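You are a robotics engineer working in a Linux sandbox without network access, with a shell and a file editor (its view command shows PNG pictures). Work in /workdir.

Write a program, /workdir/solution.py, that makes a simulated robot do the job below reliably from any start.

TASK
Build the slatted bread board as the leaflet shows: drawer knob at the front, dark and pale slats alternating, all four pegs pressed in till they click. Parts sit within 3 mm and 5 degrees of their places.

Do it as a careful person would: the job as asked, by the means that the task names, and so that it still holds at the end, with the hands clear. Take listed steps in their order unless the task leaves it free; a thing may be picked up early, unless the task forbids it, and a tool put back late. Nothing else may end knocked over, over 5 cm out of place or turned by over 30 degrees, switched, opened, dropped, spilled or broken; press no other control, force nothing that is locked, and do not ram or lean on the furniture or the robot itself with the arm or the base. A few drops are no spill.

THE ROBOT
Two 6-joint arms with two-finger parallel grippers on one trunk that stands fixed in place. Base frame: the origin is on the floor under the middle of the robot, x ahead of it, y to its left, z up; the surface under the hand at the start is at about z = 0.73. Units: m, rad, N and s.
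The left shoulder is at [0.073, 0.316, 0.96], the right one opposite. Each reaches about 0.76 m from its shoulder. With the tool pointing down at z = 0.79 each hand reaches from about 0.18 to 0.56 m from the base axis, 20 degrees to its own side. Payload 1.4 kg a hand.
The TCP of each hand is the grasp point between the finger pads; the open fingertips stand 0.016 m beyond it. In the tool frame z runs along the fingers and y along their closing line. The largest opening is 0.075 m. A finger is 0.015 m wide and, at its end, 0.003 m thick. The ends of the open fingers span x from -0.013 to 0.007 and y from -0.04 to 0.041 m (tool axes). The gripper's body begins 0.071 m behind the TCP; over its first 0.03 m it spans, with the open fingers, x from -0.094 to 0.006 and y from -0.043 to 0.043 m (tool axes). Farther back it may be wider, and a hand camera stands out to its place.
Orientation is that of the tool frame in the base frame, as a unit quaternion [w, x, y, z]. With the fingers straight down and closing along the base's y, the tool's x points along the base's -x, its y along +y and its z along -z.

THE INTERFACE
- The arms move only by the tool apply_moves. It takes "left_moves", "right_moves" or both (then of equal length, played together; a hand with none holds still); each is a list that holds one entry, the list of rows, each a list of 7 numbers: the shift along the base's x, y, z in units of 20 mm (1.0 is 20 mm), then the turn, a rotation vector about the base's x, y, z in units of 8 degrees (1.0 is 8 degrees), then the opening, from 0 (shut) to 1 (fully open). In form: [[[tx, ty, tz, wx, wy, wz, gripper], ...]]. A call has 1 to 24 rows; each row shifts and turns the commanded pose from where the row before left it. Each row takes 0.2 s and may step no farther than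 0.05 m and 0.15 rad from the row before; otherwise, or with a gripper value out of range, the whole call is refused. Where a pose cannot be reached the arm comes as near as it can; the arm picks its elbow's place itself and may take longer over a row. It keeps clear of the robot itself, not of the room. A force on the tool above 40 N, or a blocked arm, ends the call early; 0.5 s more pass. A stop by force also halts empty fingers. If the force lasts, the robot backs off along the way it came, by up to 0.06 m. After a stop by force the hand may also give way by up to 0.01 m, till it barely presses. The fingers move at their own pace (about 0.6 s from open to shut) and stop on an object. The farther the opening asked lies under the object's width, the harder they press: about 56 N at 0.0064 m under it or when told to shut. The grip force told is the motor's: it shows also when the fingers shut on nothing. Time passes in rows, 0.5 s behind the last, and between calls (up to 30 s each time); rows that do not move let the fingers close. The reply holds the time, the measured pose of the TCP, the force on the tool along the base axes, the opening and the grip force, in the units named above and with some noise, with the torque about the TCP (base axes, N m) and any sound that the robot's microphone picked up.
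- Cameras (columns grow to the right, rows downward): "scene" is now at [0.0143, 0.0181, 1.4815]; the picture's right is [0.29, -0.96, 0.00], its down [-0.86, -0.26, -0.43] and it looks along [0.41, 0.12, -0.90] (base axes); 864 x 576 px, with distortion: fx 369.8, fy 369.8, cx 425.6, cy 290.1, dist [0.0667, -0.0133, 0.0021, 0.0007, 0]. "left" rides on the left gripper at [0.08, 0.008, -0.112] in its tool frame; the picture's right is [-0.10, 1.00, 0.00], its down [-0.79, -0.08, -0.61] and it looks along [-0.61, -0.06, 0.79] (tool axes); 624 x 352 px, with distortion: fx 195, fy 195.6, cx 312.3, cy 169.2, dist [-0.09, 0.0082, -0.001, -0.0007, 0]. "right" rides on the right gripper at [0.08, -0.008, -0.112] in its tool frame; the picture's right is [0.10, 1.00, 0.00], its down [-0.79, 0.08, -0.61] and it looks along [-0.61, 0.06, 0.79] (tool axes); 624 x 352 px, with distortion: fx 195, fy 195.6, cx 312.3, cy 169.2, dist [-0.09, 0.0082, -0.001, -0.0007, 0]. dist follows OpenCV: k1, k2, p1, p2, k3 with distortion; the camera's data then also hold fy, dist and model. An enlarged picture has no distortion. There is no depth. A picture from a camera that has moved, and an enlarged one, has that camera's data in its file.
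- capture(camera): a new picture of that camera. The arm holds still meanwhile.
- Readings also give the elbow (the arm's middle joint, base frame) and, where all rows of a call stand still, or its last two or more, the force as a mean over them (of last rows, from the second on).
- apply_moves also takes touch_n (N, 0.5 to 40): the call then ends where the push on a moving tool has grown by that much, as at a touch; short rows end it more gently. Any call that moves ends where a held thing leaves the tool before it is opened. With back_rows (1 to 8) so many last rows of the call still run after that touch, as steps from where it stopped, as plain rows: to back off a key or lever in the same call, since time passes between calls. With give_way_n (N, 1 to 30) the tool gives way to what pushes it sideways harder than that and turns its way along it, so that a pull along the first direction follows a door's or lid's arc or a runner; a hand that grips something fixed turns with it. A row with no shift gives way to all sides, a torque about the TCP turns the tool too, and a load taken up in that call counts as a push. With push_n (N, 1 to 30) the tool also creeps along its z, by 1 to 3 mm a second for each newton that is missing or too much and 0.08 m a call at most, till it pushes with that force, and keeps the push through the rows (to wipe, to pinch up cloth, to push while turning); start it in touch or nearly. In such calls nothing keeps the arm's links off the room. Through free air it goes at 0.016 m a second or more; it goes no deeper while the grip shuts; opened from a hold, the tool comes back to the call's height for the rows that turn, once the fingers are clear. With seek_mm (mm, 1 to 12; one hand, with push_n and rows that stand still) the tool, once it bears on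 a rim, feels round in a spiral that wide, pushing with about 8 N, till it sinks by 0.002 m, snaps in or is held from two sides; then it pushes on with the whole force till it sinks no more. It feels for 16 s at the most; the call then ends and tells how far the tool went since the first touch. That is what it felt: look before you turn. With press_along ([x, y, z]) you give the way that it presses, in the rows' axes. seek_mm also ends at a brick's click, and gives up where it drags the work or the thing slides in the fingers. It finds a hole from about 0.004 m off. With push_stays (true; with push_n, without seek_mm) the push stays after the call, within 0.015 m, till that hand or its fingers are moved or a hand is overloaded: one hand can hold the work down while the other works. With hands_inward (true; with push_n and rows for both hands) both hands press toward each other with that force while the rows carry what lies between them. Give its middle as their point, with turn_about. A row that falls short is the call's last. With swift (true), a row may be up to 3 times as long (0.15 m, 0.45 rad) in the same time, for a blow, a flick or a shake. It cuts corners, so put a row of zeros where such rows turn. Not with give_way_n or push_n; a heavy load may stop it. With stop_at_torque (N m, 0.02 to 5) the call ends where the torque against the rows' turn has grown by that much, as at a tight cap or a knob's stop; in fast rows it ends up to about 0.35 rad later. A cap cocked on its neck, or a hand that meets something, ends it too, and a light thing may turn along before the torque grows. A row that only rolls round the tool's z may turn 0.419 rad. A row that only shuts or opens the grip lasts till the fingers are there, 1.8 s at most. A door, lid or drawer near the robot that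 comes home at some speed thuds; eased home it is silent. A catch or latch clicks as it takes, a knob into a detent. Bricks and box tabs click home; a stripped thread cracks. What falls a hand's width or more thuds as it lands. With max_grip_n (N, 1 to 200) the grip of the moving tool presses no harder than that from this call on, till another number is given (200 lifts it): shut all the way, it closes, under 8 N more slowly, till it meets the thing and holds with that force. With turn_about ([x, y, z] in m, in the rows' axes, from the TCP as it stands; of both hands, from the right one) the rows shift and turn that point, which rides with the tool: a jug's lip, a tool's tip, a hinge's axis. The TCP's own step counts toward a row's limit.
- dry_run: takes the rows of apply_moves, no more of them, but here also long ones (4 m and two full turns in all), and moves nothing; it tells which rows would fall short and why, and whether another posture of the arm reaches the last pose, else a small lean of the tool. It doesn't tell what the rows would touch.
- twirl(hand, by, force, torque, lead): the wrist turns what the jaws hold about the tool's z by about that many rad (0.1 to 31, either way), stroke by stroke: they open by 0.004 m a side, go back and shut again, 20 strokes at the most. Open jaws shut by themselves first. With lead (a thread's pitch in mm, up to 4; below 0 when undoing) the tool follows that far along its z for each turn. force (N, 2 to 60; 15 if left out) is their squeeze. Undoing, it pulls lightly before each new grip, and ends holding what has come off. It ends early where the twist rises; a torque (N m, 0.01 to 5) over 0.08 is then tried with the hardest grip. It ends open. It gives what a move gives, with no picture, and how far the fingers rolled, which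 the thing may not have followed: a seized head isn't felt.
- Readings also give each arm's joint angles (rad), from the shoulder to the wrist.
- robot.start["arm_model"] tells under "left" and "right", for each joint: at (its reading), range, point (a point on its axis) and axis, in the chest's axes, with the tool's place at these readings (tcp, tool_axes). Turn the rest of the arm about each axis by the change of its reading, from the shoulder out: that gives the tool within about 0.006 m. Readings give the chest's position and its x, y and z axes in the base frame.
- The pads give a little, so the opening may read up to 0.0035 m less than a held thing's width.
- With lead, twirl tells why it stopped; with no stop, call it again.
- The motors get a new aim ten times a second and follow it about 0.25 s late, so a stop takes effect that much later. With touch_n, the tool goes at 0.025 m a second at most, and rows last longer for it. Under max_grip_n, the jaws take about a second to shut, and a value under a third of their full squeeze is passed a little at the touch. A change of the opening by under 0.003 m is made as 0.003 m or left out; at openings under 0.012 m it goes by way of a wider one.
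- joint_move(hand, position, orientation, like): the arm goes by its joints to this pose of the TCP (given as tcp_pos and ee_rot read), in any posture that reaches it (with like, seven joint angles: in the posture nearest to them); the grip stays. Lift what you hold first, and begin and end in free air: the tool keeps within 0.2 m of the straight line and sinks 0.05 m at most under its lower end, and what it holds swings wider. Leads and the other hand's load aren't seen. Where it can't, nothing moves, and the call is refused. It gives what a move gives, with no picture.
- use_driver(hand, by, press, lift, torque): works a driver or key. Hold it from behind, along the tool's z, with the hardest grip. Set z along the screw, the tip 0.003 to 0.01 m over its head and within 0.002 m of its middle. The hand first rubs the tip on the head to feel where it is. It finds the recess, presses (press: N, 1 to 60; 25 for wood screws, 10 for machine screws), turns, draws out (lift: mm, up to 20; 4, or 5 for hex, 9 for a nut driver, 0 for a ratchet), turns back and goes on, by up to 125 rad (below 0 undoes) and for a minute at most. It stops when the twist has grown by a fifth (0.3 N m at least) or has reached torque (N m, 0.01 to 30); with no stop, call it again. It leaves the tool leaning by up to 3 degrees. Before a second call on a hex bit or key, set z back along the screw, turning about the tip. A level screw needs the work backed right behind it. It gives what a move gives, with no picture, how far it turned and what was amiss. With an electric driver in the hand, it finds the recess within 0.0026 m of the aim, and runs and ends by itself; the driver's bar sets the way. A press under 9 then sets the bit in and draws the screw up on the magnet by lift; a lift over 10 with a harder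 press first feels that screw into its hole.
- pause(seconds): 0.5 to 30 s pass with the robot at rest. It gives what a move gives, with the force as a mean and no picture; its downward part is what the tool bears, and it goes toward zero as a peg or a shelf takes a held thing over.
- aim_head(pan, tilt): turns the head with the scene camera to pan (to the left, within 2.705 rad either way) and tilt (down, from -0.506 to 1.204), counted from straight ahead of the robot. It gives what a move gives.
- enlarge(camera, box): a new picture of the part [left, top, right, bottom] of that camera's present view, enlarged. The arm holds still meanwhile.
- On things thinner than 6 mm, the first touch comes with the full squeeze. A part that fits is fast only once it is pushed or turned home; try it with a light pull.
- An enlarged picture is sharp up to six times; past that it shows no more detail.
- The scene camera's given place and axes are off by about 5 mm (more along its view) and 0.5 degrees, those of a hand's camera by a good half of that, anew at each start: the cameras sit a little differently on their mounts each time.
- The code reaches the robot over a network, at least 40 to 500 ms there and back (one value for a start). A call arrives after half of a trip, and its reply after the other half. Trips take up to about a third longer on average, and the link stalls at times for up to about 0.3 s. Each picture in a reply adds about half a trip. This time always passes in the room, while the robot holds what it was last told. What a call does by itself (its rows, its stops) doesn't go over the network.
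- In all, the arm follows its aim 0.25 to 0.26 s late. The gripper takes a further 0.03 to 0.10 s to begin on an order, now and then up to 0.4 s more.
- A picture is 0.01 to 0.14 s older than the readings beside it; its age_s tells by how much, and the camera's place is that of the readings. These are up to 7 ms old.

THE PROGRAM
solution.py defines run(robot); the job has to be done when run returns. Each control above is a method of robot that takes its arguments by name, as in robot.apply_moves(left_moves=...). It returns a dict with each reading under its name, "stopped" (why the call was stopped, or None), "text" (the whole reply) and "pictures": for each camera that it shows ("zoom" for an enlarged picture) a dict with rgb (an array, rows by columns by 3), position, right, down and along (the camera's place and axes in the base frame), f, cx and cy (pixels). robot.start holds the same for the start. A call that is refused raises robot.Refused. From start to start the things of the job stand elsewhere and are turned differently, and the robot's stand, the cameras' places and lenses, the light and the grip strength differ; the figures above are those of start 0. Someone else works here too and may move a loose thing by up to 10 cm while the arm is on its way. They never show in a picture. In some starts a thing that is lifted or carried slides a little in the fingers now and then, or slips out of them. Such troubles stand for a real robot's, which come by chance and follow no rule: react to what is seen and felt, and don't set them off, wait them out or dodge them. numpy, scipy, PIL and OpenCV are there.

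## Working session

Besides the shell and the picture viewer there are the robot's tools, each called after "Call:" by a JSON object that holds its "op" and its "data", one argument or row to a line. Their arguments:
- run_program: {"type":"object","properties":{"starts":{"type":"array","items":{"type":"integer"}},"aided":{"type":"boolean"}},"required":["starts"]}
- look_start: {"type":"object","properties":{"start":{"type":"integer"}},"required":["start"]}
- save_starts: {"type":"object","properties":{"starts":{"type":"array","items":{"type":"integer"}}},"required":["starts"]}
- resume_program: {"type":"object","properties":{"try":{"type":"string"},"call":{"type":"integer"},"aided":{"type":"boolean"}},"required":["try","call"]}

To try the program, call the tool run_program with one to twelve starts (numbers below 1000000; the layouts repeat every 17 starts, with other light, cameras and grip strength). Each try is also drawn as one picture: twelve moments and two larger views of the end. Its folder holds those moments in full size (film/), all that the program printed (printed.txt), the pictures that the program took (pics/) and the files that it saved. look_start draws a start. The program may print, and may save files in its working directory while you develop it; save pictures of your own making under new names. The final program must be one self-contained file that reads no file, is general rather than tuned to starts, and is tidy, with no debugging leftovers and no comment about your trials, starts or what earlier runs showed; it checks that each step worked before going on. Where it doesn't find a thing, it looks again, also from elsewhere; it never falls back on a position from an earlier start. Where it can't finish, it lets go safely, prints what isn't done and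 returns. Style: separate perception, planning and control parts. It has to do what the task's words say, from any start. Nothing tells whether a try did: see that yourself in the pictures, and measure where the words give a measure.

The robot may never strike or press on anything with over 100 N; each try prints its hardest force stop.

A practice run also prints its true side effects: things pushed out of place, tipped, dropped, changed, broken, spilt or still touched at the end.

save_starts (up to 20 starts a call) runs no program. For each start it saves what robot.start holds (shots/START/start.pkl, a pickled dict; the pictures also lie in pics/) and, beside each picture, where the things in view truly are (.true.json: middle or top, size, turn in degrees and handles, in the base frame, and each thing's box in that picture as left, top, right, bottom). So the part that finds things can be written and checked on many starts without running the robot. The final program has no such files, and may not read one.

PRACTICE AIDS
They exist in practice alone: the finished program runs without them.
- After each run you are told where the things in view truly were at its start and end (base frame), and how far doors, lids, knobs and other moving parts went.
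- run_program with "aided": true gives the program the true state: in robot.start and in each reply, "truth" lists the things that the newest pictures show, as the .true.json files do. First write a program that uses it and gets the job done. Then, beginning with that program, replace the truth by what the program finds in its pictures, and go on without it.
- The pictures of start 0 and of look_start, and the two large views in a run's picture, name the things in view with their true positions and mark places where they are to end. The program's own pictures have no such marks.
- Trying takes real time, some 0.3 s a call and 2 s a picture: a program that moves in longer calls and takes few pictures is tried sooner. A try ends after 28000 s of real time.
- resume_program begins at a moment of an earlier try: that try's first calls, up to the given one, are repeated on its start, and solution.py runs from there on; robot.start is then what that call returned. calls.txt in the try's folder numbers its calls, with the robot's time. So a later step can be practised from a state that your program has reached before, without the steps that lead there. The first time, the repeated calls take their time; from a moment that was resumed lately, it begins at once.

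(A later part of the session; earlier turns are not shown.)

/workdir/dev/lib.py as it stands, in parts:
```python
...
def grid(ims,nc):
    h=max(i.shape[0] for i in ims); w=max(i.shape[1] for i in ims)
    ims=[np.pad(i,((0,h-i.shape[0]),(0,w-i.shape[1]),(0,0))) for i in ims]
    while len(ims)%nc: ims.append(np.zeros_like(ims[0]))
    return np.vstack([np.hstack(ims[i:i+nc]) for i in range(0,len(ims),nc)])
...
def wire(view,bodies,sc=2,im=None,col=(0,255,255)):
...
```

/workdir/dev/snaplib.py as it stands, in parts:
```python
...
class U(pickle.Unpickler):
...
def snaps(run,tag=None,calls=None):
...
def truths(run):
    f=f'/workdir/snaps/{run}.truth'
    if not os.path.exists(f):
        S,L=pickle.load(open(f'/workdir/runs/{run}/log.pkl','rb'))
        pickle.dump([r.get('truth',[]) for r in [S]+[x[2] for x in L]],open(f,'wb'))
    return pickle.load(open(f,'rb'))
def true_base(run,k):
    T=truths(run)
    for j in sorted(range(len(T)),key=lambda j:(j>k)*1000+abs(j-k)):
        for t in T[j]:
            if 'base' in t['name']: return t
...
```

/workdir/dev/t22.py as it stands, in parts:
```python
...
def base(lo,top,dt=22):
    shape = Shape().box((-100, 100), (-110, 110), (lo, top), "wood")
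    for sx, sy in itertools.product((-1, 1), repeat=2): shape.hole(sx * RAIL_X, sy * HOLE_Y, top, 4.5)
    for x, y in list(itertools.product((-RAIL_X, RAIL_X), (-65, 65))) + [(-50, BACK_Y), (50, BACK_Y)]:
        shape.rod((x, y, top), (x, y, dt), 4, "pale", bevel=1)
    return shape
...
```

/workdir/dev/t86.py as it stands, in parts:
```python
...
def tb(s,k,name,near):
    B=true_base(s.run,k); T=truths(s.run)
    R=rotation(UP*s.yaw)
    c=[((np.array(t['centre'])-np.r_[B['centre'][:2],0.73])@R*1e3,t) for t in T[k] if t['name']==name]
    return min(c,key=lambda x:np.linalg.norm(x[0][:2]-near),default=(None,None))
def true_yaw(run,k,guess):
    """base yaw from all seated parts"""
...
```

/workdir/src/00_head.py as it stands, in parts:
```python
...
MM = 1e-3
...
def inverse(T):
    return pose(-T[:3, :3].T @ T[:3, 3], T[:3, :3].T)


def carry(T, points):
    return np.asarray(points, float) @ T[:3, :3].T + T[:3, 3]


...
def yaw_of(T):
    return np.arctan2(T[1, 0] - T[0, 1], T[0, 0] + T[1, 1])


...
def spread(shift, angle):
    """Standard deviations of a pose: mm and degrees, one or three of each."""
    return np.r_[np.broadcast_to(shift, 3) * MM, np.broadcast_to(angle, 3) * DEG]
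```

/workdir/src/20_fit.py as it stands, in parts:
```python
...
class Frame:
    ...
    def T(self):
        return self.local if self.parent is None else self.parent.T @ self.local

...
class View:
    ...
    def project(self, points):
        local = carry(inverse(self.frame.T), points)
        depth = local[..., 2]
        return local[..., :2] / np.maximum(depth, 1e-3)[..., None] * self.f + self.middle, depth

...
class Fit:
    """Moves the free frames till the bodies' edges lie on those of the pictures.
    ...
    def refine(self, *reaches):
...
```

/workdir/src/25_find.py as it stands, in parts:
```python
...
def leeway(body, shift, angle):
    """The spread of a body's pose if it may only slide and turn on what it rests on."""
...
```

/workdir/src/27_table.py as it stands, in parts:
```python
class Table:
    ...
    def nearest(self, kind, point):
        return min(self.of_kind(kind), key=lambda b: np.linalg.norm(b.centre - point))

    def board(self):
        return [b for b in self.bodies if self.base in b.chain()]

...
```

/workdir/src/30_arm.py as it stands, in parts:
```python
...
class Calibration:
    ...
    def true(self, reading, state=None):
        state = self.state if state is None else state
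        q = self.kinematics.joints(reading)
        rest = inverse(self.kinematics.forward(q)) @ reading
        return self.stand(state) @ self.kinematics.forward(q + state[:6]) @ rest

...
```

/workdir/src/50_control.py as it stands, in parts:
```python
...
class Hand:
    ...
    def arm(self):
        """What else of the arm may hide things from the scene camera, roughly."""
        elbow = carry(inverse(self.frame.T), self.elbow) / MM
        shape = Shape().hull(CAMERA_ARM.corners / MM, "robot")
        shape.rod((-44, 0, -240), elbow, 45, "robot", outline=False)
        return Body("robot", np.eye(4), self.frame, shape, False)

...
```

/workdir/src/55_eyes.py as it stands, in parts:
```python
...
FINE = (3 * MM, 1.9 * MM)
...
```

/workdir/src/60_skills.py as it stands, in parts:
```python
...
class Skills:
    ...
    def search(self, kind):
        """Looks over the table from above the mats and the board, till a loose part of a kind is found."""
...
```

```bash
cd /workdir/dev && cat > t87.py <<'E'
from snaplib import *
from t86 import tb,true_yaw
import glob
def holeof(keeper,nom):
    hs=[carry(keeper.local,(0,e*0.098,0))[:2]*1e3 for e in(1,-1)]; return min(hs,key=lambda x:np.linalg.norm(x-nom))-nom
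def cases():
  for f in sorted(glob.glob('../snaps/pk_*.pkl')):
    run=os.path.basename(f)[3:-4]
    notes=open(f'/workdir/runs/{run}/notes.txt').read().split('\n'); ks=[int(l.split()[0]) for l in notes if ' peck ' in l]
    if not ks: continue
    for s in snaps('pk_'+run,'find_load',ks):
        s.run=run; hand,views,doubt=s.args; peg=hand.load; base=s.table.base; s.yaw=true_yaw(run,s.k,yaw_of(base.T))
        c=(inverse(base.T)@peg.T)[:3,3]*1e3; nom=np.sign(c[:2])*(88,98); p,t=tb(s,s.k,'locking peg',nom)
        if p is None or np.linalg.norm(p[:2]-nom)>20 or t['tilt']>1: continue
        ends=[]
        for j in range(s.k+10,len(truths(run)),10):
            q,u=tb(s,j,'locking peg',nom)
            if q is not None and np.linalg.norm(q[:2]-nom)<3 and q[2]<63 and u['tilt']<=1: ends.append(q[:2])
        s.true=p[:2]-(nom+np.mean(ends,0))/2 if ends else p[:2]-nom
        s.nom,s.hand,s.views,s.keeper=nom,hand,views,s.table.nearest('keeper',peg.centre)
        yield s
def A(s): pass
def B(s):
    Fit(s.views[1:],s.table.bodies+s.hand.bodies+[s.hand.arm()],{s.keeper:leeway(s.keeper,2,0.8)},[s.keeper]).refine(4*MM,*FINE)
def C(s,mats=False,sh=(1.5,0.3)):
    meas=[b for b in s.table.board() if b is not s.hand.load and b.kind!='peg']
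    free={s.keeper:leeway(s.keeper,2,0.8),s.hand.frame:spread(*sh)}
    if len(s.views)>1: free[s.views[1].frame]=spread(1,0.02)
    Fit(s.views,s.table.bodies+s.hand.bodies+[s.hand.arm()],free,meas).refine(4*MM,*FINE)
def D(s):
    meas=[b for b in s.table.board() if b.kind in('rail','back','base')]+[s.keeper]
    free={s.keeper:leeway(s.keeper,2,0.8),s.hand.frame:spread(1.5,0.3)}
    if len(s.views)>1: free[s.views[1].frame]=spread(1,0.02)
    Fit(s.views,s.table.bodies+s.hand.bodies+[s.hand.arm()],free,meas).refine(4*MM,*FINE)
if __name__=='__main__':
    E=[]
    for s in cases():
        row=[]
        fr=[s.keeper,s.hand.frame]+[v.frame for v in s.views[1:]]; was=[f.local.copy() for f in fr]
        for f in (A,B,C,D):
            f(s); row.append(holeof(s.keeper,s.nom)-s.true)
            for x,w in zip(fr,was): x.local=w.copy()
        E.append(row); print(s.run[2:3],s.run[-2:],s.k,'%+d%+d'%tuple(np.sign(s.nom)),len(s.views),s.true.round(1),'|',*[r.round(1) for r in row])
    E=np.array(E); print('mean',E.mean(0).round(2).tolist()); print('rms',np.sqrt((E**2).mean(0)).round(2).tolist())
E
python t87.py 2>&1 | tail -70
```

```text
2 35 509 +1+1 2 [ 0.7 -0.6] | [-0.1 -0.7] [-0.6 -0.5] [-0.4 -0.6] [-0.9 -0.5]
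2 35 540 -1+1 2 [ 1.9 -0.7] | [-0.5  0.4] [0.6 0.6] [0.9 0.5] [1.  0.4]
2 36 471 +1+1 2 [ 0.  -2.9] | [-0.8 -0.3] [-0.7  0.1] [-0.6 -0. ] [-0.6 -0.3]
2 36 574 +1-1 2 [ 0.9 -2. ] | [0.7 0. ] [1.4 0.5] [1.  0.3] [0.7 0.4]
2 37 453 +1+1 2 [-0.9 -5. ] | [0.3 0.3] [0.3 0.7] [0.3 0.5] [0.2 0.1]
2 37 486 -1+1 2 [ 1.1 -2. ] | [ 0.6 -1.3] [ 1.1 -0.5] [ 0.9 -0.7] [ 1.1 -1.2]
2 38 672 +1+1 2 [ 0.4 -0.4] | [-0.8 -0.3] [-1.1  0.2] [-0.9 -0. ] [-1.5 -0.1]
2 38 704 -1+1 2 [-0.4  0.1] | [ 0. -1.] [-0.   0.1] [-0.  -0.1] [ 0.2 -0.6]
2 39 453 +1+1 2 [-2.1  0.7] | [ 0.3 -0.1] [-0.1  0.6] [0.  0.3] [-0.1 -0. ]
2 39 482 -1+1 2 [ 1.4 -3.2] | [-0.4 -1.1] [ 0.3 -0.3] [ 0.2 -0.6] [ 0.  -0.9]
2 41 471 +1+1 2 [-3.   0.9] | [1.9 0.7] [0.9 0.8] [1.2 0.8] [0.5 0.9]
2 41 545 +1-1 2 [ 0.7 -0.2] | [ 1.5 -1.3] [ 2.1 -0.7] [ 1.9 -0.9] [ 1.7 -0.9]
2 43 463 +1+1 2 [-2.2 -0.8] | [-0.  -0.9] [-0.5 -0.4] [-0.5 -0.6] [-0.8 -0.7]
2 43 495 -1+1 2 [0.9 0.9] | [-1.9 -1.5] [ 1.2 -0.9] [ 1.1 -1. ] [ 0.9 -1.1]
2 43 509 -1+1 2 [ 0.9 -1.1] | [-2.7 -0.7] [ 0.5 -0.3] [ 0.4 -0.4] [-2.2 -0.5]
2 44 631 -1+1 2 [0.2 0.1] | [0.3 0.3] [0.3 0.8] [0.1 0.8] [0.3 0.6]
2 44 675 +1-1 2 [0.8 0.7] | [ 1.1 -0.6] [ 0.5 -0.2] [ 0.8 -0.2] [ 1.  -0.4]
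2 45 429 -1+1 2 [-0.1 -2. ] | [-0.1 -0.8] [-0.2 -0.5] [-0.1 -0.6] [ 0.1 -1. ]
2 50 432 +1+1 2 [-1.2 -1.4] | [ 0.2 -0.2] [-0.4  0.7] [-0.   0.5] [ 0.8 -0.3]
2 50 478 -1+1 2 [1.8 0.1] | [ 1. -1.] [0.3 0.3] [ 0.4 -0.1] [ 1.  -0.6]
3 52 475 +1+1 2 [-3.2 -1. ] | [1.3 0.4] [0.6 0.8] [0.8 0.6] [-0.1  0.5]
3 52 502 -1+1 2 [ 0.7 -1.4] | [ 1.5 -0.1] [2.2 0.2] [ 2.1 -0.1] [ 2.2 -0.3]
3 52 511 -1+1 2 [-0.2  0.6] | [1.2 0.8] [1.3 1.3] [1.2 1.1] [1.3 1. ]
3 55 563 +1+1 2 [-2.3  0.5] | [ 2.4 -0.9] [ 4.  -0.9] [ 3.8 -0.9] [ 3.2 -0.7]
3 56 462 +1+1 2 [ 0.7 -2.8] | [-0.1  0.4] [0.5 0.1] [0.2 0.2] [-0.1  0.1]
3 56 490 -1+1 2 [ 0.2 -1.8] | [-0.8  0. ] [-0.5  0.1] [-0.5  0.1] [-0.3 -0.1]
3 56 497 -1+1 2 [1.3 0.2] | [-0.8  0.4] [-0.4  0.4] [-0.3  0.3] [-0.   0.2]
3 57 442 +1+1 2 [-1.8 -2.2] | [-1.4 -0.6] [ 1.  -0.8] [ 0.7 -0.9] [-0.8 -1.2]
3 57 472 -1+1 2 [ 1.2 -2.7] | [-2.1  0.2] [-0.4 -0.2] [-0.4 -0.4] [-1.2 -0.7]
3 57 480 -1+1 2 [2.2 0.3] | [-1.7 -0.3] [-0.4 -0.3] [ 0.1 -0.5] [ 0.2 -0.9]
3 59 526 +1+1 2 [-3.6  0.4] | [ 0.6 -1.1] [ 0.5 -0.7] [ 0.6 -0.7] [ 0.5 -0.6]
3 59 559 -1+1 2 [ 0.5 -2.3] | [-1.2 -0.2] [ 0.  -0.3] [-0.  -0.3] [-0.1 -0.1]
3 59 567 -1+1 2 [2.5 0.7] | [-1.8 -0.8] [-0.  -0.7] [ 0.2 -0.8] [ 0.3 -0.7]
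3 60 420 +1+1 2 [-1.8 -2.3] | [ 0.7 -0.2] [ 1.9 -0.7] [ 1.7 -0.7] [ 1.5 -0.7]
3 60 447 -1+1 2 [ 1.2 -1.9] | [-0.7 -0.2] [ 1.  -0.1] [ 1.1 -0.2] [ 1.3 -0.2]
3 64 535 -1+1 2 [-0.4 -0.9] | [-0.7 -0.4] [-1.1 -0.4] [-0.8 -0.4] [ 0.1 -0.5]
3 65 529 +1+1 2 [-2.2  0.2] | [ 0.1 -1.4] [-0.5 -0.4] [-0.3 -0.6] [-0.6 -0.7]
3 65 561 -1+1 2 [-1.2 -0.2] | [ 0.2 -1.1] [ 0.5 -0.5] [ 0.3 -0.4] [ 0.5 -0.6]
3 66 521 +1+1 2 [ 1.3 -0.1] | [-1.2  0. ] [ 0.7 -0.1] [ 0.4 -0.1] [-0.3 -0. ]
3 66 596 +1-1 2 [-2.2  1.7] | [ 0.5 -0.7] [ 0.4 -1. ] [ 1.1 -1. ] [ 0.7 -0.8]
mean [[-0.08, -0.4], [0.43, -0.08], [0.47, -0.19], [0.3, -0.35]]
rms [[1.14, 0.72], [1.07, 0.58], [1.01, 0.58], [1.04, 0.64]]
```

```bash
cd /workdir/dev && grep -n "def wire" -A22 lib.py; cat > _t.py <<'E'
from t87 import *
ims=[]
for s in cases():
    if (s.run[-2:],s.k) in (('55',563),('52',502)):
        v=s.views[1]; uv=v.project(carry(s.table.base.T,np.r_[s.nom*MM,0.05]))[0]
        sc=5; w=wire(v,s.table.bodies,sc); raw=cv2.resize(v.rgb[:,:,::-1],None,fx=sc,fy=sc,interpolation=cv2.INTER_CUBIC)
        x0,y0=max(int(uv[0]*sc)-400,0),max(int(uv[1]*sc)-150,0)
        ims+=[raw[y0:y0+500,x0:x0+800],w[y0:y0+500,x0:x0+800]]
        print(v.rgb.shape,v.f)
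    if s.run>'013_start55': break
cv2.imwrite('../tmp/a.png',grid(ims,2))
E
python _t.py
```

```text
52:def wire(view,bodies,sc=2,im=None,col=(0,255,255)):
53-    if im is None: im=cv2.resize(view.rgb[:,:,::-1],None,fx=sc,fy=sc,interpolation=cv2.INTER_CUBIC)
54-    for b in bodies:
55-        pts,_=outline_points(view,b,3)
56-        if not len(pts): continue
57-        W=carry(b.T,pts); ok=view.shows(W); uv,d=view.project(W[ok])
58-        if not len(uv): continue
59-        met=cast(view.frame.T[:3,3],view.rays(uv),bodies)[0]
60-        for p in uv[met>d-0.002]: cv2.circle(im,tuple(np.round(((p+0.5)*sc-0.5)*8).astype(int)),5,col,-1,cv2.LINE_AA,3)
61-    return im
(576, 864, 3) 1569.0
(576, 864, 3) 1557.9
```

View /workdir/tmp/a.png

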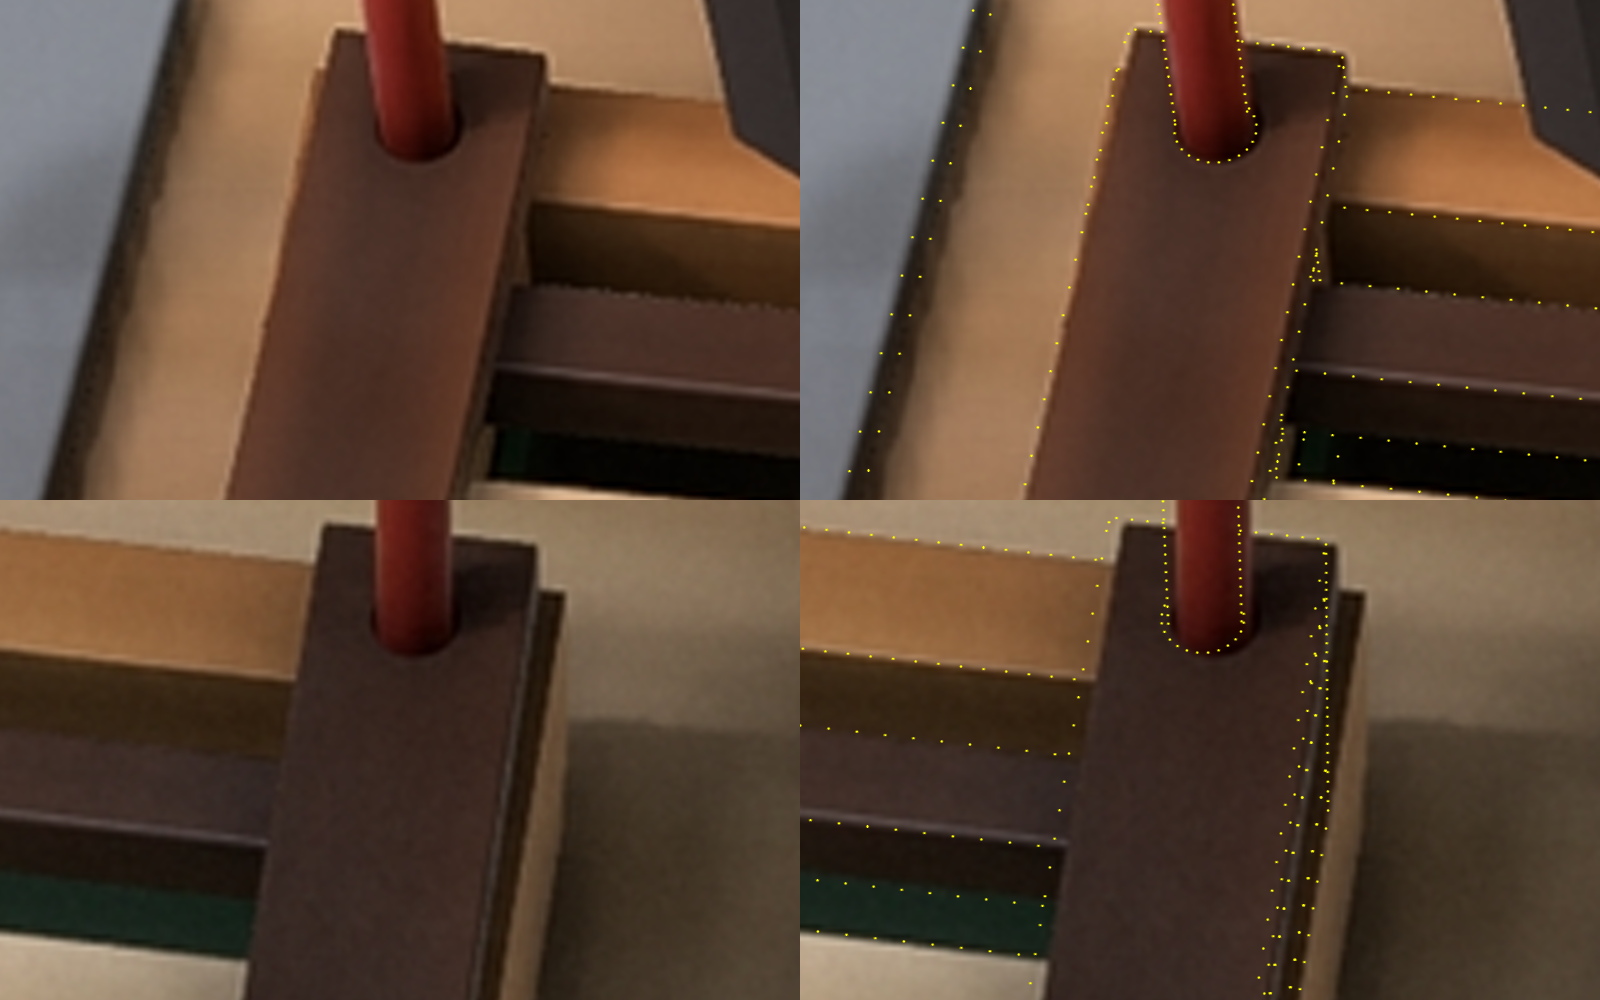

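```bash
cd /workdir/dev && cat > _t.py <<'E'
from t87 import *
s=next(snaps('pk_013_start55','find_load',[563])); hand,views,_=s.args; v=views[1]
cv2.imwrite('../tmp/a.png',wire(v,s.table.bodies,2))
E
python _t.py; grep -n "board\|seen base\|check\|MOVE\|SETB" ../runs/013_start55/notes.txt | awk -F: '{print $2}' | awk '$1>440 && $1<565' | cut -c1-120
```

```text
442 740 seen base 0.93 0.94 [-4.1 -0.5  0.   0.  -0.   0.6]
445 744 seen base 0.83 0.83 [-0.7  0.2 -0.   0.  -0.   0.2]
455 761 seen base 0.96 0.96 [ 1.5 -0.2  0.   0.   0.  -0.1]
458 765 seen base 0.92 0.92 [ 1.1 -0.9 -0.   0.   0.  -0.2]
466 780 seen base 0.91 0.91 [-0.3 -0.4  0.  -0.  -0.   0.1]
469 784 seen base 0.88 0.88 [-0.1  0.1 -0.   0.  -0.   0. ]
479 805 board 0.84 [ 2.5  1.5  0.  -0.   0.  -0.3]
479 805 check drawer 0.70 [-0.1  0.2 -0.2]
479 805 check pale 1.00 [-0.  -1.3  0.2]
479 805 MOVE right keeper right 2.58 0 False w 24.00 p 20.00
489 823 seen base 0.86 0.86 [ 0.5 -0.4 -0.  -0.  -0.   0. ]
492 826 seen base 0.82 0.82 [-0.5  0.5 -0.   0.  -0.   0.1]
500 837 MOVE left keeper right 11.47 -14 True w 24.00 p 5.00
515 865 MOVE left keeper left 0.00 0 False w 24.00 p 0.00
526 886 seen base 0.92 0.92 [-0.1  0.1 -0.  -0.   0.   0.1]
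529 889 seen base 0.94 0.94 [-0.4  0.4 -0.  -0.   0.   0.1]
539 902 board 0.86 [-2.8 -0.5 -0.  -0.   0.  -0.3]
539 902 check drawer 0.67 [ 3.1 -0.1 -0.1]
539 902 check keeper 0.67 [2.7 0.5 0.2]
539 902 check keeper 0.91 [-1.8 -0.4  0.3]
539 902 MOVE back right peg left 0.40 0 False w 16.00 p 20.00
549 920 seen base 0.90 0.90 [ 0.1  0.7 -0.   0.   0.   0. ]
```

View /workdir/tmp/a.png

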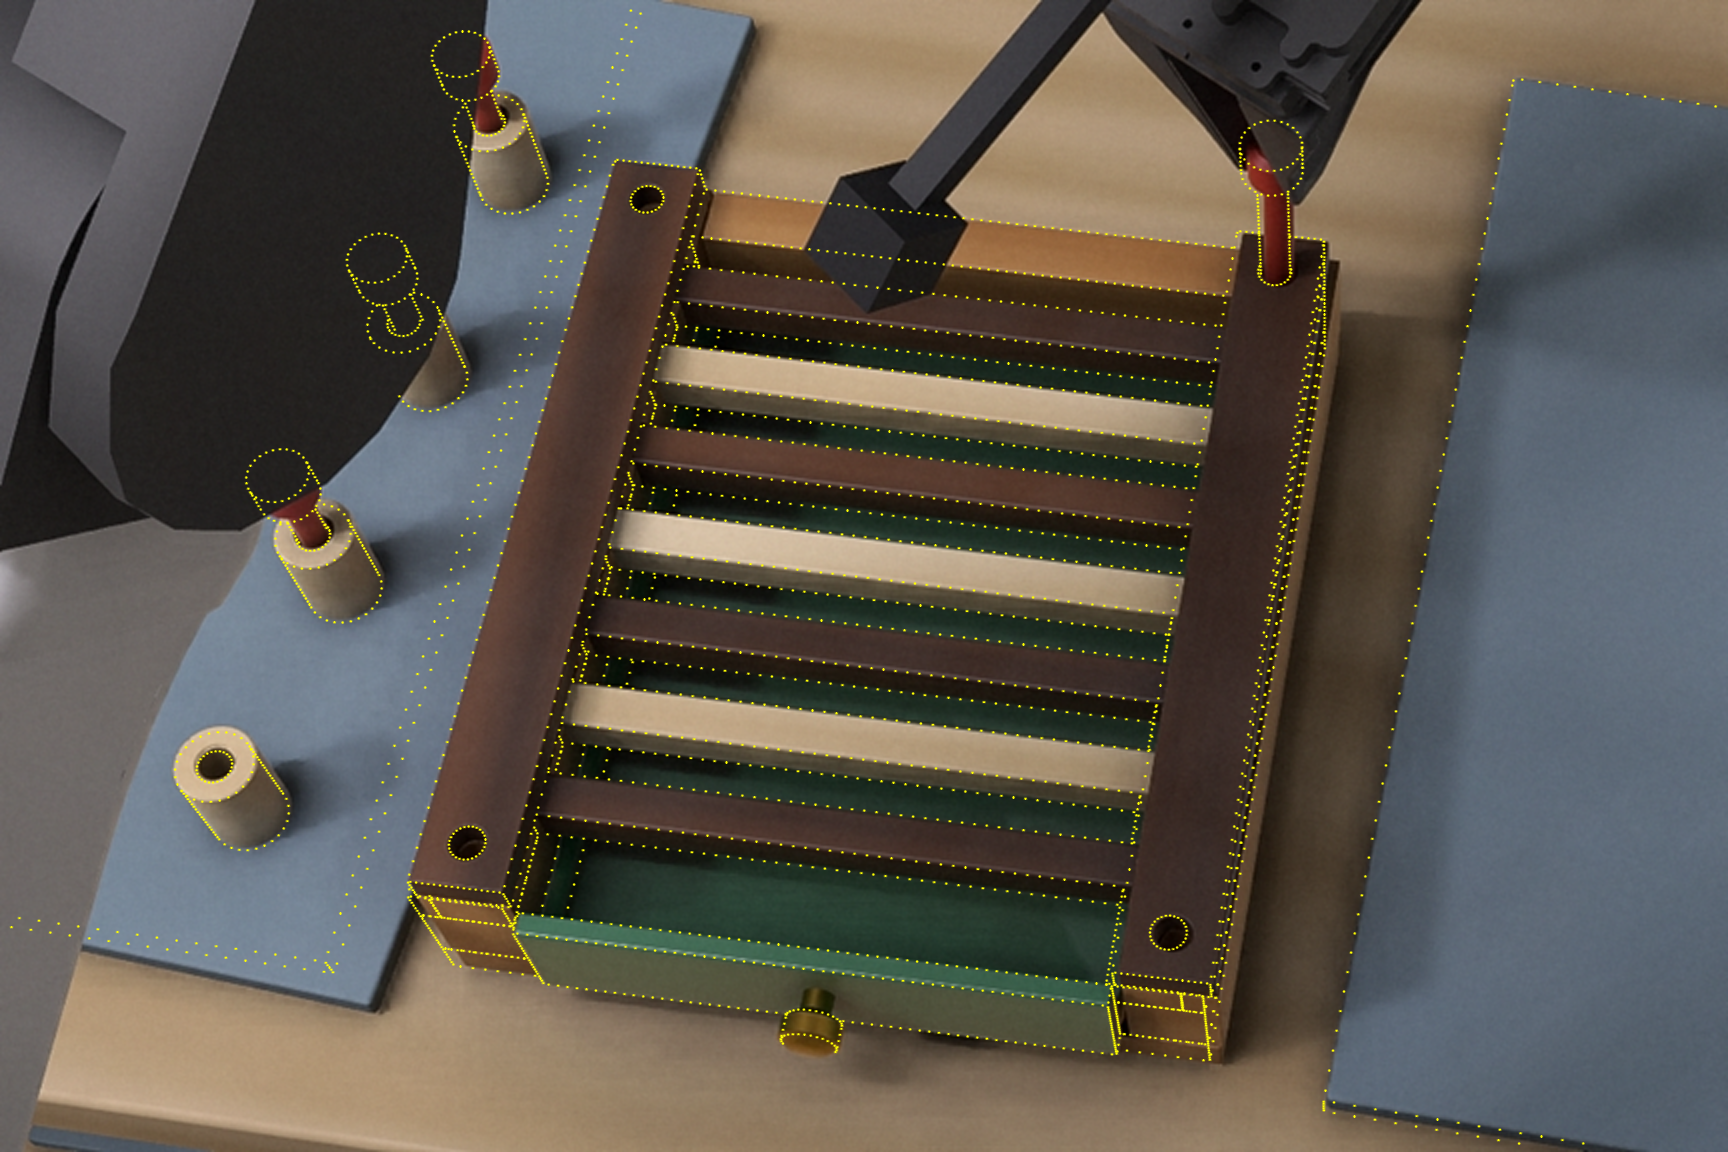

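```bash
cd /workdir/dev && cat > _t.py <<'E'
from snaplib import *
import glob
for f in sorted(glob.glob('../snaps/01[23]*.truth')):
    run=os.path.basename(f)[:-6]; T=truths(run); last={}
    for k,ts in enumerate(T):
        for t in ts:
            if 'mat' in t['name'] or 'base' in t['name']:
                key=t['name']+('L' if 'mat' in t['name'] and t['centre'][1]>true_base(run,1)['centre'][1] else ''); c=np.array(t['centre'][:2])*1e3
                if key not in last: last[key]=c
                if np.linalg.norm(c-last[key])>2.5: print(run,k,key,(c-last[key]).round(),t['yaw']); last[key]=c
print(set(t['name'] for ts in T for t in ts))
E
python _t.py | head -90
```

```text
012_start34 102 bread board base [-2. -3.] -89.0
012_start34 103 bread board base [-8. -6.] -89.0
012_start34 104 bread board base [-12.  -7.] -90.0
012_start34 105 bread board base [-11.  -6.] -90.0
012_start34 147 bread board base [-3. -1.] -90.0
012_start34 148 bread board base [-5. -1.] -91.0
012_start35 78 bread board base [-7. -1.] -86.0
012_start35 79 bread board base [-11.  -1.] -87.0
012_start35 80 bread board base [-7. -1.] -88.0
012_start35 81 bread board base [-10.  -1.] -89.0
012_start36 109 bread board base [-12.  -3.] -89.0
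012_start36 110 bread board base [-11.  -1.] -89.0
012_start36 111 bread board base [-8. -1.] -89.0
012_start36 112 bread board base [-6. -1.] -89.0
012_start37 106 bread board base [-7. -1.] -90.0
012_start37 107 bread board base [-14.  -2.] -89.0
012_start37 108 bread board base [-19.  -1.] -90.0
012_start37 109 bread board base [-12.  -1.] -90.0
012_start37 110 bread board base [-9. -1.] -90.0
012_start37 111 bread board base [-13.   0.] -90.0
012_start37 112 bread board base [-9. -2.] -89.0
012_start37 113 bread board base [-12.  -2.] -89.0
012_start37 114 bread board base [-13.   0.] -89.0
012_start38 72 bread board base [-20.  -3.] -88.0
012_start38 73 bread board base [-12.   0.] -88.0
012_start38 74 bread board base [-17.   0.] -89.0
012_start38 75 bread board base [-11.   0.] -89.0
012_start38 76 bread board base [-10.  -1.] -89.0
012_start38 77 bread board base [-18.   1.] -89.0
012_start38 78 bread board base [-8. -1.] -89.0
012_start38 79 bread board base [-12.  -3.] -90.0
012_start39 94 bread board base [-3. -1.] -88.0
012_start39 95 bread board base [-9. -3.] -86.0
012_start39 96 bread board base [-14.  -4.] -86.0
012_start39 97 bread board base [-16.  -3.] -87.0
012_start39 98 bread board base [-14.  -3.] -87.0
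012_start39 99 bread board base [-7.  0.] -87.0
012_start39 100 bread board base [-14.  -3.] -86.0
012_start39 101 bread board base [-5. -2.] -86.0
012_start41 18 bread board base [-87.  -3.] -77.0
012_start41 94 bread board base [-5. -7.] -82.0
012_start41 96 bread board base [-5. -4.] -85.0
012_start41 97 bread board base [-3.  0.] -87.0
012_start43 79 bread board base [-12.  -8.] -90.0
012_start43 80 bread board base [-7. -3.] -89.0
012_start43 81 bread board base [-17.  -7.] -90.0
012_start43 82 bread board base [-12.  -4.] -90.0
012_start44 90 bread board base [-15.  -2.] -89.0
012_start44 91 bread board base [-16.   0.] -89.0
012_start44 92 bread board base [-13.  -1.] -90.0
012_start44 93 bread board base [-12.   0.] -90.0
012_start44 94 bread board base [-13.   0.] -90.0
012_start44 95 bread board base [-11.  -1.] -89.0
012_start44 96 bread board base [-12.  -1.] -89.0
012_start44 380 bread board base [ 6. -2.] -89.0
012_start45 107 bread board base [-6.  0.] -94.0
012_start45 108 bread board base [-12.   0.] -94.0
012_start45 109 bread board base [-18.  -2.] -92.0
012_start45 110 bread board base [-12.  -2.] -91.0
012_start47 110 bread board base [-6.  1.] -80.0
012_start47 111 bread board base [-14.   1.] -80.0
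012_start47 112 bread board base [-10.  -1.] -81.0
012_start47 113 bread board base [-15.  -1.] -82.0
012_start47 114 bread board base [-11.  -1.] -82.0
012_start47 115 bread board base [-12.  -1.] -83.0
012_start47 116 bread board base [-8. -1.] -83.0
012_start47 117 bread board base [-12.  -1.] -84.0
012_start47 118 bread board base [-9. -1.] -84.0
012_start47 119 bread board base [-11.   0.] -84.0
012_start47 120 bread board base [-13.  -1.] -85.0
012_start47 121 bread board base [-7. -1.] -85.0
012_start47 122 bread board base [-9.  0.] -85.0
012_start50 69 bread board base [-7. -8.] -87.0
012_start50 70 bread board base [-8. -8.] -86.0
012_start50 73 bread board base [-13.  -6.] -88.0
013_start51 90 bread board base [-3. -1.] -88.0
013_start52 95 bread board base [-6. -1.] -86.0
013_start52 96 bread board base [-13.   0.] -86.0
013_start52 97 bread board base [-14.   0.] -87.0
013_start54 96 bread board base [-7. -2.] -90.0
013_start54 112 bread board base [-5.  0.] -89.0
013_start54 113 bread board base [-5.  0.] -88.0
013_start54 114 bread board base [-8. -1.] -87.0
013_start54 144 bread board base [-3.  0.] -88.0
013_start54 145 bread board base [-4.  0.] -89.0
013_start54 146 bread board base [-8.  0.] -91.0
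013_start55 18 bread board base [-66.  14.] -90.0
013_start55 129 bread board base [-3. -3.] -90.0
013_start55 130 bread board base [-7. -5.] -88.0
013_start55 131 bread board base [-10.  -8.] -88.0
```

```bash
cd /workdir/dev && cat > x2.py <<'E'
# extracts all follow_board snapshots and the base pose after each
import sys,pickle
from snaplib import *
run=sys.argv[1]
L=U(open(f'/workdir/snaps/{run}.pkl','rb')).load()
keep=[]
for i,(k,name,d) in enumerate(L):
    if name=='follow_board':
        d['after']=L[min(i+1,len(L)-1)][2]['table'].base.T; d['view']=None; keep.append((k,name,d))
pickle.dump(keep,open(f'/workdir/snaps/fb_{run}.pkl','wb')); print(run,len(keep),end='; ')
E
for r in ../snaps/01[23]_start*.pkl; do r=$(basename $r .pkl); python x2.py $r 2>&1 | tail -1; done
cat > t88.py <<'E'
from t87 import *
E=[]; refs={}
for s in cases():
    if s.run not in refs:
        refs[s.run]=[(q.k,q.after,q.scene.T,sum(b.kind=='keeper' for b in q.table.board())) for q in snaps('fb_'+s.run)]
    before=[r for r in refs[s.run] if r[0]<s.k]
    row=[]; base=s.table.base; v=s.views[1]; was=s.keeper.local.copy()
    for ref in ([r for r in before if r[3]==0][-1],before[-1]):
        v.frame.local=base.T@inverse(ref[1])@ref[2]
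        Fit([v],s.table.bodies+s.hand.bodies+[s.hand.arm()],{s.keeper:leeway(s.keeper,2,0.8)},[s.keeper]).search(8*MM,600).refine(4*MM,*FINE)
        row.append(holeof(s.keeper,s.nom)-s.true); s.keeper.local=was.copy()
    E.append(row); print(s.run[2:3],s.run[-2:],s.k,'%+d%+d'%tuple(np.sign(s.nom)),s.true.round(1),'|',*[r.round(1) for r in row])
E=np.array(E); print('mean',E.mean(0).round(2).tolist()); print('rms',np.sqrt((E**2).mean(0)).round(2).tolist())
E
python t88.py
```

```text
012_start34 8; 012_start35 22; 012_start36 13; 012_start37 9; 012_start38 29; 012_start39 16; 012_start41 10; 012_start43 12; 012_start44 18; 012_start45 9; 012_start47 14; 012_start50 10; 013_start51 4; 013_start52 10; 013_start54 4; 013_start55 13; 013_start56 9; 013_start57 10; 013_start59 8; 013_start60 10; 013_start63 13; 013_start64 11; 013_start65 11; 013_start66 13; 2 35 509 +1+1 [ 0.7 -0.6] | [ 0.1 -0.6] [-0.1 -0.7]
2 35 540 -1+1 [ 1.9 -0.7] | [0.5 0.4] [0.4 0.3]
2 36 471 +1+1 [ 0.  -2.9] | [-0.5  0.2] [-0.7  0.3]
2 36 574 +1-1 [ 0.9 -2. ] | [1.2 0.7] [1.4 0.7]
2 37 453 +1+1 [-0.9 -5. ] | [0.8 0.6] [0.4 0.6]
2 37 486 -1+1 [ 1.1 -2. ] | [ 1.3 -0.5] [ 0.8 -0.6]
2 38 672 +1+1 [ 0.4 -0.4] | [-0.4  0. ] [-0.8 -0.1]
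2 38 704 -1+1 [-0.4  0.1] | [ 0.4 -0.1] [-0.1 -0.1]
2 39 453 +1+1 [-2.1  0.7] | [0.6 0.4] [0.6 0.4]
2 39 482 -1+1 [ 1.4 -3.2] | [ 0.3 -0.4] [ 0.3 -0.3]
2 41 471 +1+1 [-3.   0.9] | [0.7 0.9] [0.9 1. ]
2 41 545 +1-1 [ 0.7 -0.2] | [ 1.9 -0.8] [ 2.2 -0.8]
2 43 463 +1+1 [-2.2 -0.8] | [-0.2 -0.5] [-0.6 -0.4]
2 43 495 -1+1 [0.9 0.9] | [ 1.1 -1.1] [ 0.7 -1.1]
2 43 509 -1+1 [ 0.9 -1.1] | [ 0.7 -0.5] [ 0.3 -0.5]
2 44 631 -1+1 [0.2 0.1] | [0.7 0.7] [0.4 0.8]
2 44 675 +1-1 [0.8 0.7] | [ 1.4 -0. ] [ 0.9 -0.1]
2 45 429 -1+1 [-0.1 -2. ] | [ 0.6 -0.3] [ 1.3 -0.3]
2 50 432 +1+1 [-1.2 -1.4] | [2.3 0.5] [-0.2  0.6]
2 50 478 -1+1 [1.8 0.1] | [0.8 0.1] [0.2 0.2]
3 52 475 +1+1 [-3.2 -1. ] | [0.9 0.8] [1.2 0.8]
3 52 502 -1+1 [ 0.7 -1.4] | [2.2 0.2] [2.5 0.2]
3 52 511 -1+1 [-0.2  0.6] | [1.4 1.4] [1.6 1.4]
3 55 563 +1+1 [-2.3  0.5] | [ 0.5 -0.7] [ 4.  -0.8]
3 56 462 +1+1 [ 0.7 -2.8] | [0.2 0.2] [0.3 0.2]
3 56 490 -1+1 [ 0.2 -1.8] | [0.2 0.3] [0.2 0.3]
3 56 497 -1+1 [1.3 0.2] | [0.4 0.6] [0.5 0.6]
3 57 442 +1+1 [-1.8 -2.2] | [ 1.1 -0.8] [ 1.2 -0.8]
3 57 472 -1+1 [ 1.2 -2.7] | [-0.1 -0.3] [ 0.1 -0.3]
3 57 480 -1+1 [2.2 0.3] | [-0.1 -0.4] [ 0.  -0.4]
3 59 526 +1+1 [-3.6  0.4] | [ 0.9 -0.8] [ 0.8 -0.8]
3 59 559 -1+1 [ 0.5 -2.3] | [ 0.3 -0.2] [ 0.2 -0.2]
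3 59 567 -1+1 [2.5 0.7] | [ 0.2 -0.8] [ 0.1 -0.7]
3 60 420 +1+1 [-1.8 -2.3] | [ 1.6 -0.5] [ 1.6 -0.6]
3 60 447 -1+1 [ 1.2 -1.9] | [ 1.2 -0.2] [ 1.3 -0.2]
3 64 535 -1+1 [-0.4 -0.9] | [ 0.  -0.4] [ 0.4 -0.4]
3 65 529 +1+1 [-2.2  0.2] | [ 0.2 -0.6] [-0.  -0.5]
3 65 561 -1+1 [-1.2 -0.2] | [ 0.8 -0.4] [ 0.6 -0.4]
3 66 521 +1+1 [ 1.3 -0.1] | [0.6 0. ] [ 0.7 -0. ]
3 66 596 +1-1 [-2.2  1.7] | [ 1.4 -0.8] [ 1.3 -0.9]
mean [[0.71, -0.09], [0.67, -0.09]]
rms [[0.96, 0.58], [1.12, 0.59]]
```

```bash
cd /workdir && grep -l seek_mm dev/*.py runs/*/solution.py bak/*/* 2>/dev/null | head -20; ls runs | tr '\n' ' '; grep -n "seek" dev/e*.py dev/exp_common.py | head; cat runs/013_start59/calls.txt | sed -n '555,562p' | cut -c1-200
```

```text
002_start1 003_start0 004_start0 005_start10 005_start11 005_start13 005_start4 006_start2 007_start12 007_start2 007_start7 008_start0 008_start12 008_start2 008_start7 009_start0 009_start10 009_start13 009_start2 009_start4 009_start5 010_start1 010_start11 010_start14 010_start15 010_start16 010_start3 010_start6 010_start7 010_start8 010_start9 011_start17 011_start18 011_start19 011_start21 011_start22 011_start23 011_start25 011_start27 011_start29 011_start30 011_start31 011_start33 012_start34 012_start35 012_start36 012_start37 012_start38 012_start39 012_start41 012_start43 012_start44 012_start45 012_start47 012_start50 013_start51 013_start52 013_start54 013_start55 013_start56 013_start57 013_start59 013_start60 013_start63 013_start64 013_start65 013_start66 555 900.6 s enlarge
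556 902.1 s apply_moves
557 903.0 s apply_moves
558 903.3 s enlarge
559 904.1 s enlarge
560 905.8 s apply_moves
561 906.8 s apply_moves
562 907.8 s apply_moves
```

```bash
cd /workdir && cat build.sh && cat dev/exp_common.py | head -40 && cat src/30_arm.py && sed -n '/^50[0-9] /,/^535 /p' runs/013_start59/notes.txt | cut -c1-150
```

```text
#!/bin/bash
# usage: build.sh [dev [extra.py]]
cd /workdir; cat src/*.py > solution.py
if [ "$1" = dev ]; then cat dev/tail.py $2 >> solution.py; fi
python3 -c "compile(open('/workdir/solution.py').read(),'s','exec')"
import numpy as np, pickle, time
from scipy.spatial.transform import Rotation as Rot
def Rq(q): return Rot.from_quat([q[1],q[2],q[3],q[0]]).as_matrix()
def rv(R): return Rot.from_matrix(R).as_rotvec()
def ex(v): return Rot.from_rotvec(v).as_matrix()
DOWN=np.diag([-1.,1,-1])
def ori(yaw=0,pitch=0,roll=0):
    return ex([0,0,np.radians(yaw)])@ex([0,-np.radians(pitch),0])@ex([np.radians(roll),0,0])@DOWN
class Bot:
    def __init__(s,robot):
        s.r=robot; s.last=robot.start; s.log=[('start',robot.start)]
        s.cmd={h:[np.array(s.last[h+'_tcp_pos']),Rq(s.last[h+'_ee_rot'])] for h in('left','right')}
        s.g={h:s.last[h+'_width']/0.075 for h in('left','right')}
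        s.g={h:min(1,v) for h,v in s.g.items()}
    def pos(s,h): return np.array(s.last[h+'_tcp_pos'])
    def rot(s,h): return Rq(s.last[h+'_ee_rot'])
    def rows(s,h,rows,tag='',**kw):
        r=s.r.apply_moves(**{h+'_moves':[rows]},**kw); s.last=r; s.log.append((tag,r))
        if r['stopped']:
            print('STOP',tag,r['stopped']); s.cmd[h]=[s.pos(h),s.rot(h)]
        return r
    def rel(s,h,d=(0,0,0),w=(0,0,0),g=None,n=None,tag='',hold=0,**kw):
        d=np.array(d,float); w=np.array(w,float)
        if g is not None: s.g[h]=g
        if n is None: n=max(1,int(np.ceil(max(np.linalg.norm(d)/0.03,np.linalg.norm(w)/0.12))))
        s.cmd[h]=[s.cmd[h][0]+d,ex(w)@s.cmd[h][1]]
        rows=[[*map(float,d/n/0.02),*map(float,w/n/np.radians(8)),s.g[h]]]*n+[[0,0,0,0,0,0,s.g[h]]]*hold
        while rows:
            r=s.rows(h,rows[:24],tag,**kw); rows=rows[24:]
            if r['stopped']: break
        return r
    def go(s,h,p,R,**kw):
        return s.rel(h,np.array(p)-s.cmd[h][0],rv(R@s.cmd[h][1].T),**kw)
    def err(s,h):
        return np.round((s.pos(h)-s.cmd[h][0])*1e3,1),np.round(np.degrees(rv(s.rot(h)@s.cmd[h][1].T)),2)
    def zoom(s,cam,box,tag=''):
        r=s.r.enlarge(camera=cam,box=[float(b) for b in box]); s.log.append((tag,dict(r,state={k:v for k,v in s.last.items() if k!='pictures'}))); return r
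    def cap(s,cam,tag=''):
        r=s.r.capture(camera=cam); s.log.append((tag,dict(r,state={k:v for k,v in s.last.items() if k!='pictures'}))); return r
    def save(s): pickle.dump(s.log,open('log.pkl','wb'))
# ---------------------------------------------------------------------------
# The arms: kinematics, and what the readings miss
# ---------------------------------------------------------------------------

class Kinematics:
    """An arm of swing, three pitch joints, side tilt and roll, in its own joint angles."""

    JOINTS = (0, 1, 3, 4, 5, 6)
    INWARD_SWING = 1.145  # rad; beyond it the arm would meet the trunk
    STIFFNESS = np.array([300.0, 450, 300, 12, 12, 10])  # N m/rad

    def __init__(self, model, chest):
        points = carry(chest, model["point"])[list(self.JOINTS)]
        axes = (np.array(model["axis"]) @ chest[:3, :3].T)[list(self.JOINTS)]
        tool = chest @ pose(model["tcp"], np.array(model["tool_axes"]).T)
        wrist = points[5] + axes[5] * ((points[4] - points[5]) @ axes[5])
        self.foot = np.r_[points[0, :2], points[1, 2]]
        self.links = np.linalg.norm(np.diff([self.foot, *points[1:4], wrist], axis=0), axis=1)
        self.wrist = carry(inverse(tool), wrist)
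        q = self.joints(tool)
        own_axes = [UP] + [rotation(UP * q[0])[:, 1]] * 3
        own_axes += [rotation(UP * q[0]) @ rotation((0, q[1:4].sum(), 0))[:, 0], tool[:3, 2]]
        sign = np.sign((axes * own_axes).sum(1))
        travel = (np.array(model["range"]) - np.array(model["at"])[:, None])[list(self.JOINTS)]
        self.low, self.high = np.sort(q[:, None] + sign[:, None] * travel, axis=1).T
        if self.foot[1] > 0:
            self.low[0] = max(self.low[0], -self.INWARD_SWING)
        else:
            self.high[0] = min(self.high[0], self.INWARD_SWING)

    def forward(self, q):
        T = pose(self.foot) @ turn(z=q[0]) @ pose((self.links[0], 0, 0))
        for angle, length in zip(q[1:4], self.links[1:]):
            T = T @ turn(y=angle) @ pose((0, 0, length))
        return T @ turn(x=q[4]) @ turn(z=q[5]) @ pose(-self.wrist)

    def joints(self, T):
        """Joint angles for any number of tool poses; out of reach, the elbow's is negative."""
        R = T[..., :3, :3]
        x, y, z = np.moveaxis(R @ self.wrist + T[..., :3, 3] - self.foot, -1, 0)
        swing = np.arctan2(y, x)
        c, s = np.cos(swing)[..., None], np.sin(swing)[..., None]
        out, side = c * R[..., 0, :] + s * R[..., 1, :], c * R[..., 1, :] - s * R[..., 0, :]
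        pitch = np.arctan2(out[..., 2], R[..., 2, 2]) % (2 * np.pi)
        shoulder, upper, fore, hand = self.links
        r, z = np.hypot(x, y) - shoulder - hand * np.sin(pitch), z - hand * np.cos(pitch)
        cosine = (r * r + z * z - upper ** 2 - fore ** 2) / (2 * upper * fore)
        elbow = np.arccos(np.clip(cosine, -1, 1))
        lean = np.arctan2(r, z) - np.arctan2(fore * np.sin(elbow), upper + fore * np.cos(elbow))
        return np.stack([swing, lean, elbow - np.maximum(cosine - 1, 0), pitch - lean - elbow,
                         -np.arcsin(np.clip(side[..., 2], -1, 1)),
                         np.arctan2(side[..., 0], side[..., 1])], -1)

    def jacobian(self, T, point):
        """How a point of the tool shifts and the tool turns, in the room's axes, for a radian of each joint."""
        q = self.joints(T)
        here, moved = self.forward(q), [self.forward(q + 1e-3 * e) for e in np.eye(6)]
        return np.array([np.r_[carry(M, point) - carry(here, point), rotvec(M @ inverse(here))]
                         for M in moved]).T / 1e-3

    def wrench(self, T, aim, point):
        """The force and torque at a point of the tool, if it is held back at pose T on its way to an aim."""
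        return np.linalg.solve(self.jacobian(T, point).T, self.STIFFNESS * (self.joints(aim) - self.joints(T)))

    def aim_for(self, T, wrench, point):
        """The aim with which the tool, held back at pose T, exerts a force and torque at a point of it."""
        q = self.joints(T)
        give = wrench @ self.jacobian(T, point) / self.STIFFNESS
        return self.forward(q + give) @ inverse(self.forward(q)) @ T


class Calibration:
    """A Kalman filter for the joints' offsets and the arm's place in the room.

    It turns the pose that the motors read into the true one and back.
    """

    PIVOT = pose((0.38, 0.0, 0.8))
    DRIFT = np.r_[np.full(6, 0.06 * DEG), spread(0.9, 0.12)]

    def __init__(self, kinematics):
        self.kinematics, self.state = kinematics, np.zeros(12)
        self.covariance = np.diag(np.r_[np.array([1, 1.2, 1, 3, 1.3, 3]) * DEG, spread(14, 0.6)] ** 2)
        usual = pose(kinematics.foot * (1, 0.5, 0) + (0.3, 0, 0.82)) @ turn(y=np.pi)
        self.update(usual, usual, np.diag(spread(6, 100) ** 2))

    def stand(self, state):
        return self.PIVOT @ nudge(state[6:]) @ inverse(self.PIVOT)

    def true(self, reading, state=None):
        state = self.state if state is None else state
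        q = self.kinematics.joints(reading)
        rest = inverse(self.kinematics.forward(q)) @ reading
        return self.stand(state) @ self.kinematics.forward(q + state[:6]) @ rest

    def reading(self, true):
        T = inverse(self.stand(self.state)) @ true
        q = self.kinematics.joints(T)
        return self.kinematics.forward(q - self.state[:6]) @ inverse(self.kinematics.forward(q)) @ T

    def room(self, true):
        """How far, in rad, true poses are from a joint stop, or a stretched or folded arm."""
        kinematics = self.kinematics
        q = kinematics.joints(inverse(self.stand(self.state)) @ true) - self.state[:6]
        to_stops = np.minimum(q - kinematics.low, kinematics.high - q).min(-1)
        to_stretched, to_folded = 0.3 * (q[..., 2] - 0.42), 2.74 - q[..., 2] - 0.25 * np.maximum(q[..., 3], 0)
        return np.minimum(to_stops, np.minimum(to_stretched, to_folded))

    def slope(self, reading):
        T = self.true(reading)
        return np.array([offset(T, self.true(reading, self.state + 1e-3 * e)) / 1e-3
                         for e in np.eye(12)]).T

    def doubt(self, reading):
        H = self.slope(reading)
        return np.sqrt(np.diag(H @ self.covariance @ H.T))

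    def loosen(self, amount):
        self.covariance = self.covariance + np.diag(self.DRIFT ** 2) * amount

    def drift(self, before, after):
        """The model holds less well the farther the arm has gone."""
        way = offset(before, after)
        self.loosen(min(np.linalg.norm(way[:3]) / 0.2 + np.linalg.norm(way[3:]) / 1.0 + 0.05, 2.0))

    def update(self, reading, seen, covariance):
        H = self.slope(reading)
        gain = self.covariance @ H.T @ np.linalg.inv(H @ self.covariance @ H.T + covariance)
        self.state = self.state + gain @ offset(self.true(reading), seen)
        self.covariance = self.covariance - gain @ H @ self.covariance


500 820 gate 7.00 [ 0.  -0.7  1.4  0.1 -0.7  1.2  0.1 -0.7  1.2]
504 827 board 0.90 [ 1.8  0.2 -0.   0.  -0.  -0.1]
504 827 check drawer 0.71 [-0.2 -0.  -0. ]
504 827 check keeper 1.00 [-2.7  0.2  0.3]
504 827 check keeper 0.79 [-1.5 -0.3  0. ]
504 827 MOVE back right peg left 1.66 0 False w 16.00 p 30.00
506 832 seen peg 0.86 0.86 [-0.2  0.4 -0.   0.   0.   0. ]
508 834 seen peg 0.74 0.74 [ 0.1  0.7  0.  -0.   0.  -0. ]
511 838 shut 14.60 [ 0.2  0.1 -0.1 -0.3  0.1  0. ]
513 840 held 0.88 [26] [ 2.4 -0.1  1.2  0.1 -0.2 -0. ]
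515 846 seen base 0.99 0.99 [ 0.2  0.9 -0.   0.   0.  -0.1]
516 846 second [   0.8 1068. ] [ 0.2 -0.8  0.3]
516 846 seen keeper 0.94 0.94 [-0.1  0.1  0.  -0.  -0.   0.1]
516 846 held 0.88 [24  0] [ 0.1 -0.1 -0.4  0.  -0.1 -0. ]
519 849 second [   0.8 1030. ] [ 0.2 -0.8  0.2]
519 849 seen keeper 0.99 0.99 [-0.5  0.6 -0.  -0.  -0.   0.1]
519 849 held 0.85 [61  0] [ 0.2 -0.   0.1  0.3  0.4  0.1]
520 851 aimed [ 0.3 -0.3 -0.2]
521 856 felt [ 0.7  0.2 19.1]
522 856 gate 23.20 [ 0.2  1.  19.3]
526 858 second [   0.8 1174. ] [ 0.2 -0.8  0.2]
526 858 seen keeper 0.97 0.97 [ 0.9 -1.5 -0.  -0.  -0.  -0.2]
526 858 held 0.85 [49 22] [-0.9 -0.   0.4  0.1  0.7 -0. ]
526 858 peck [0. 0. 0.] hole [-3.  -0.7] peg [-0.3  0.6] 0.42 ray [ 6.  -4.1]
530 865 felt [ 0.2 -0.8 12.6]
531 865 gate 15.00 [ 0.4  1.  12.7]
535 870 depth 0.76 [88.  98.1 33.8]
```

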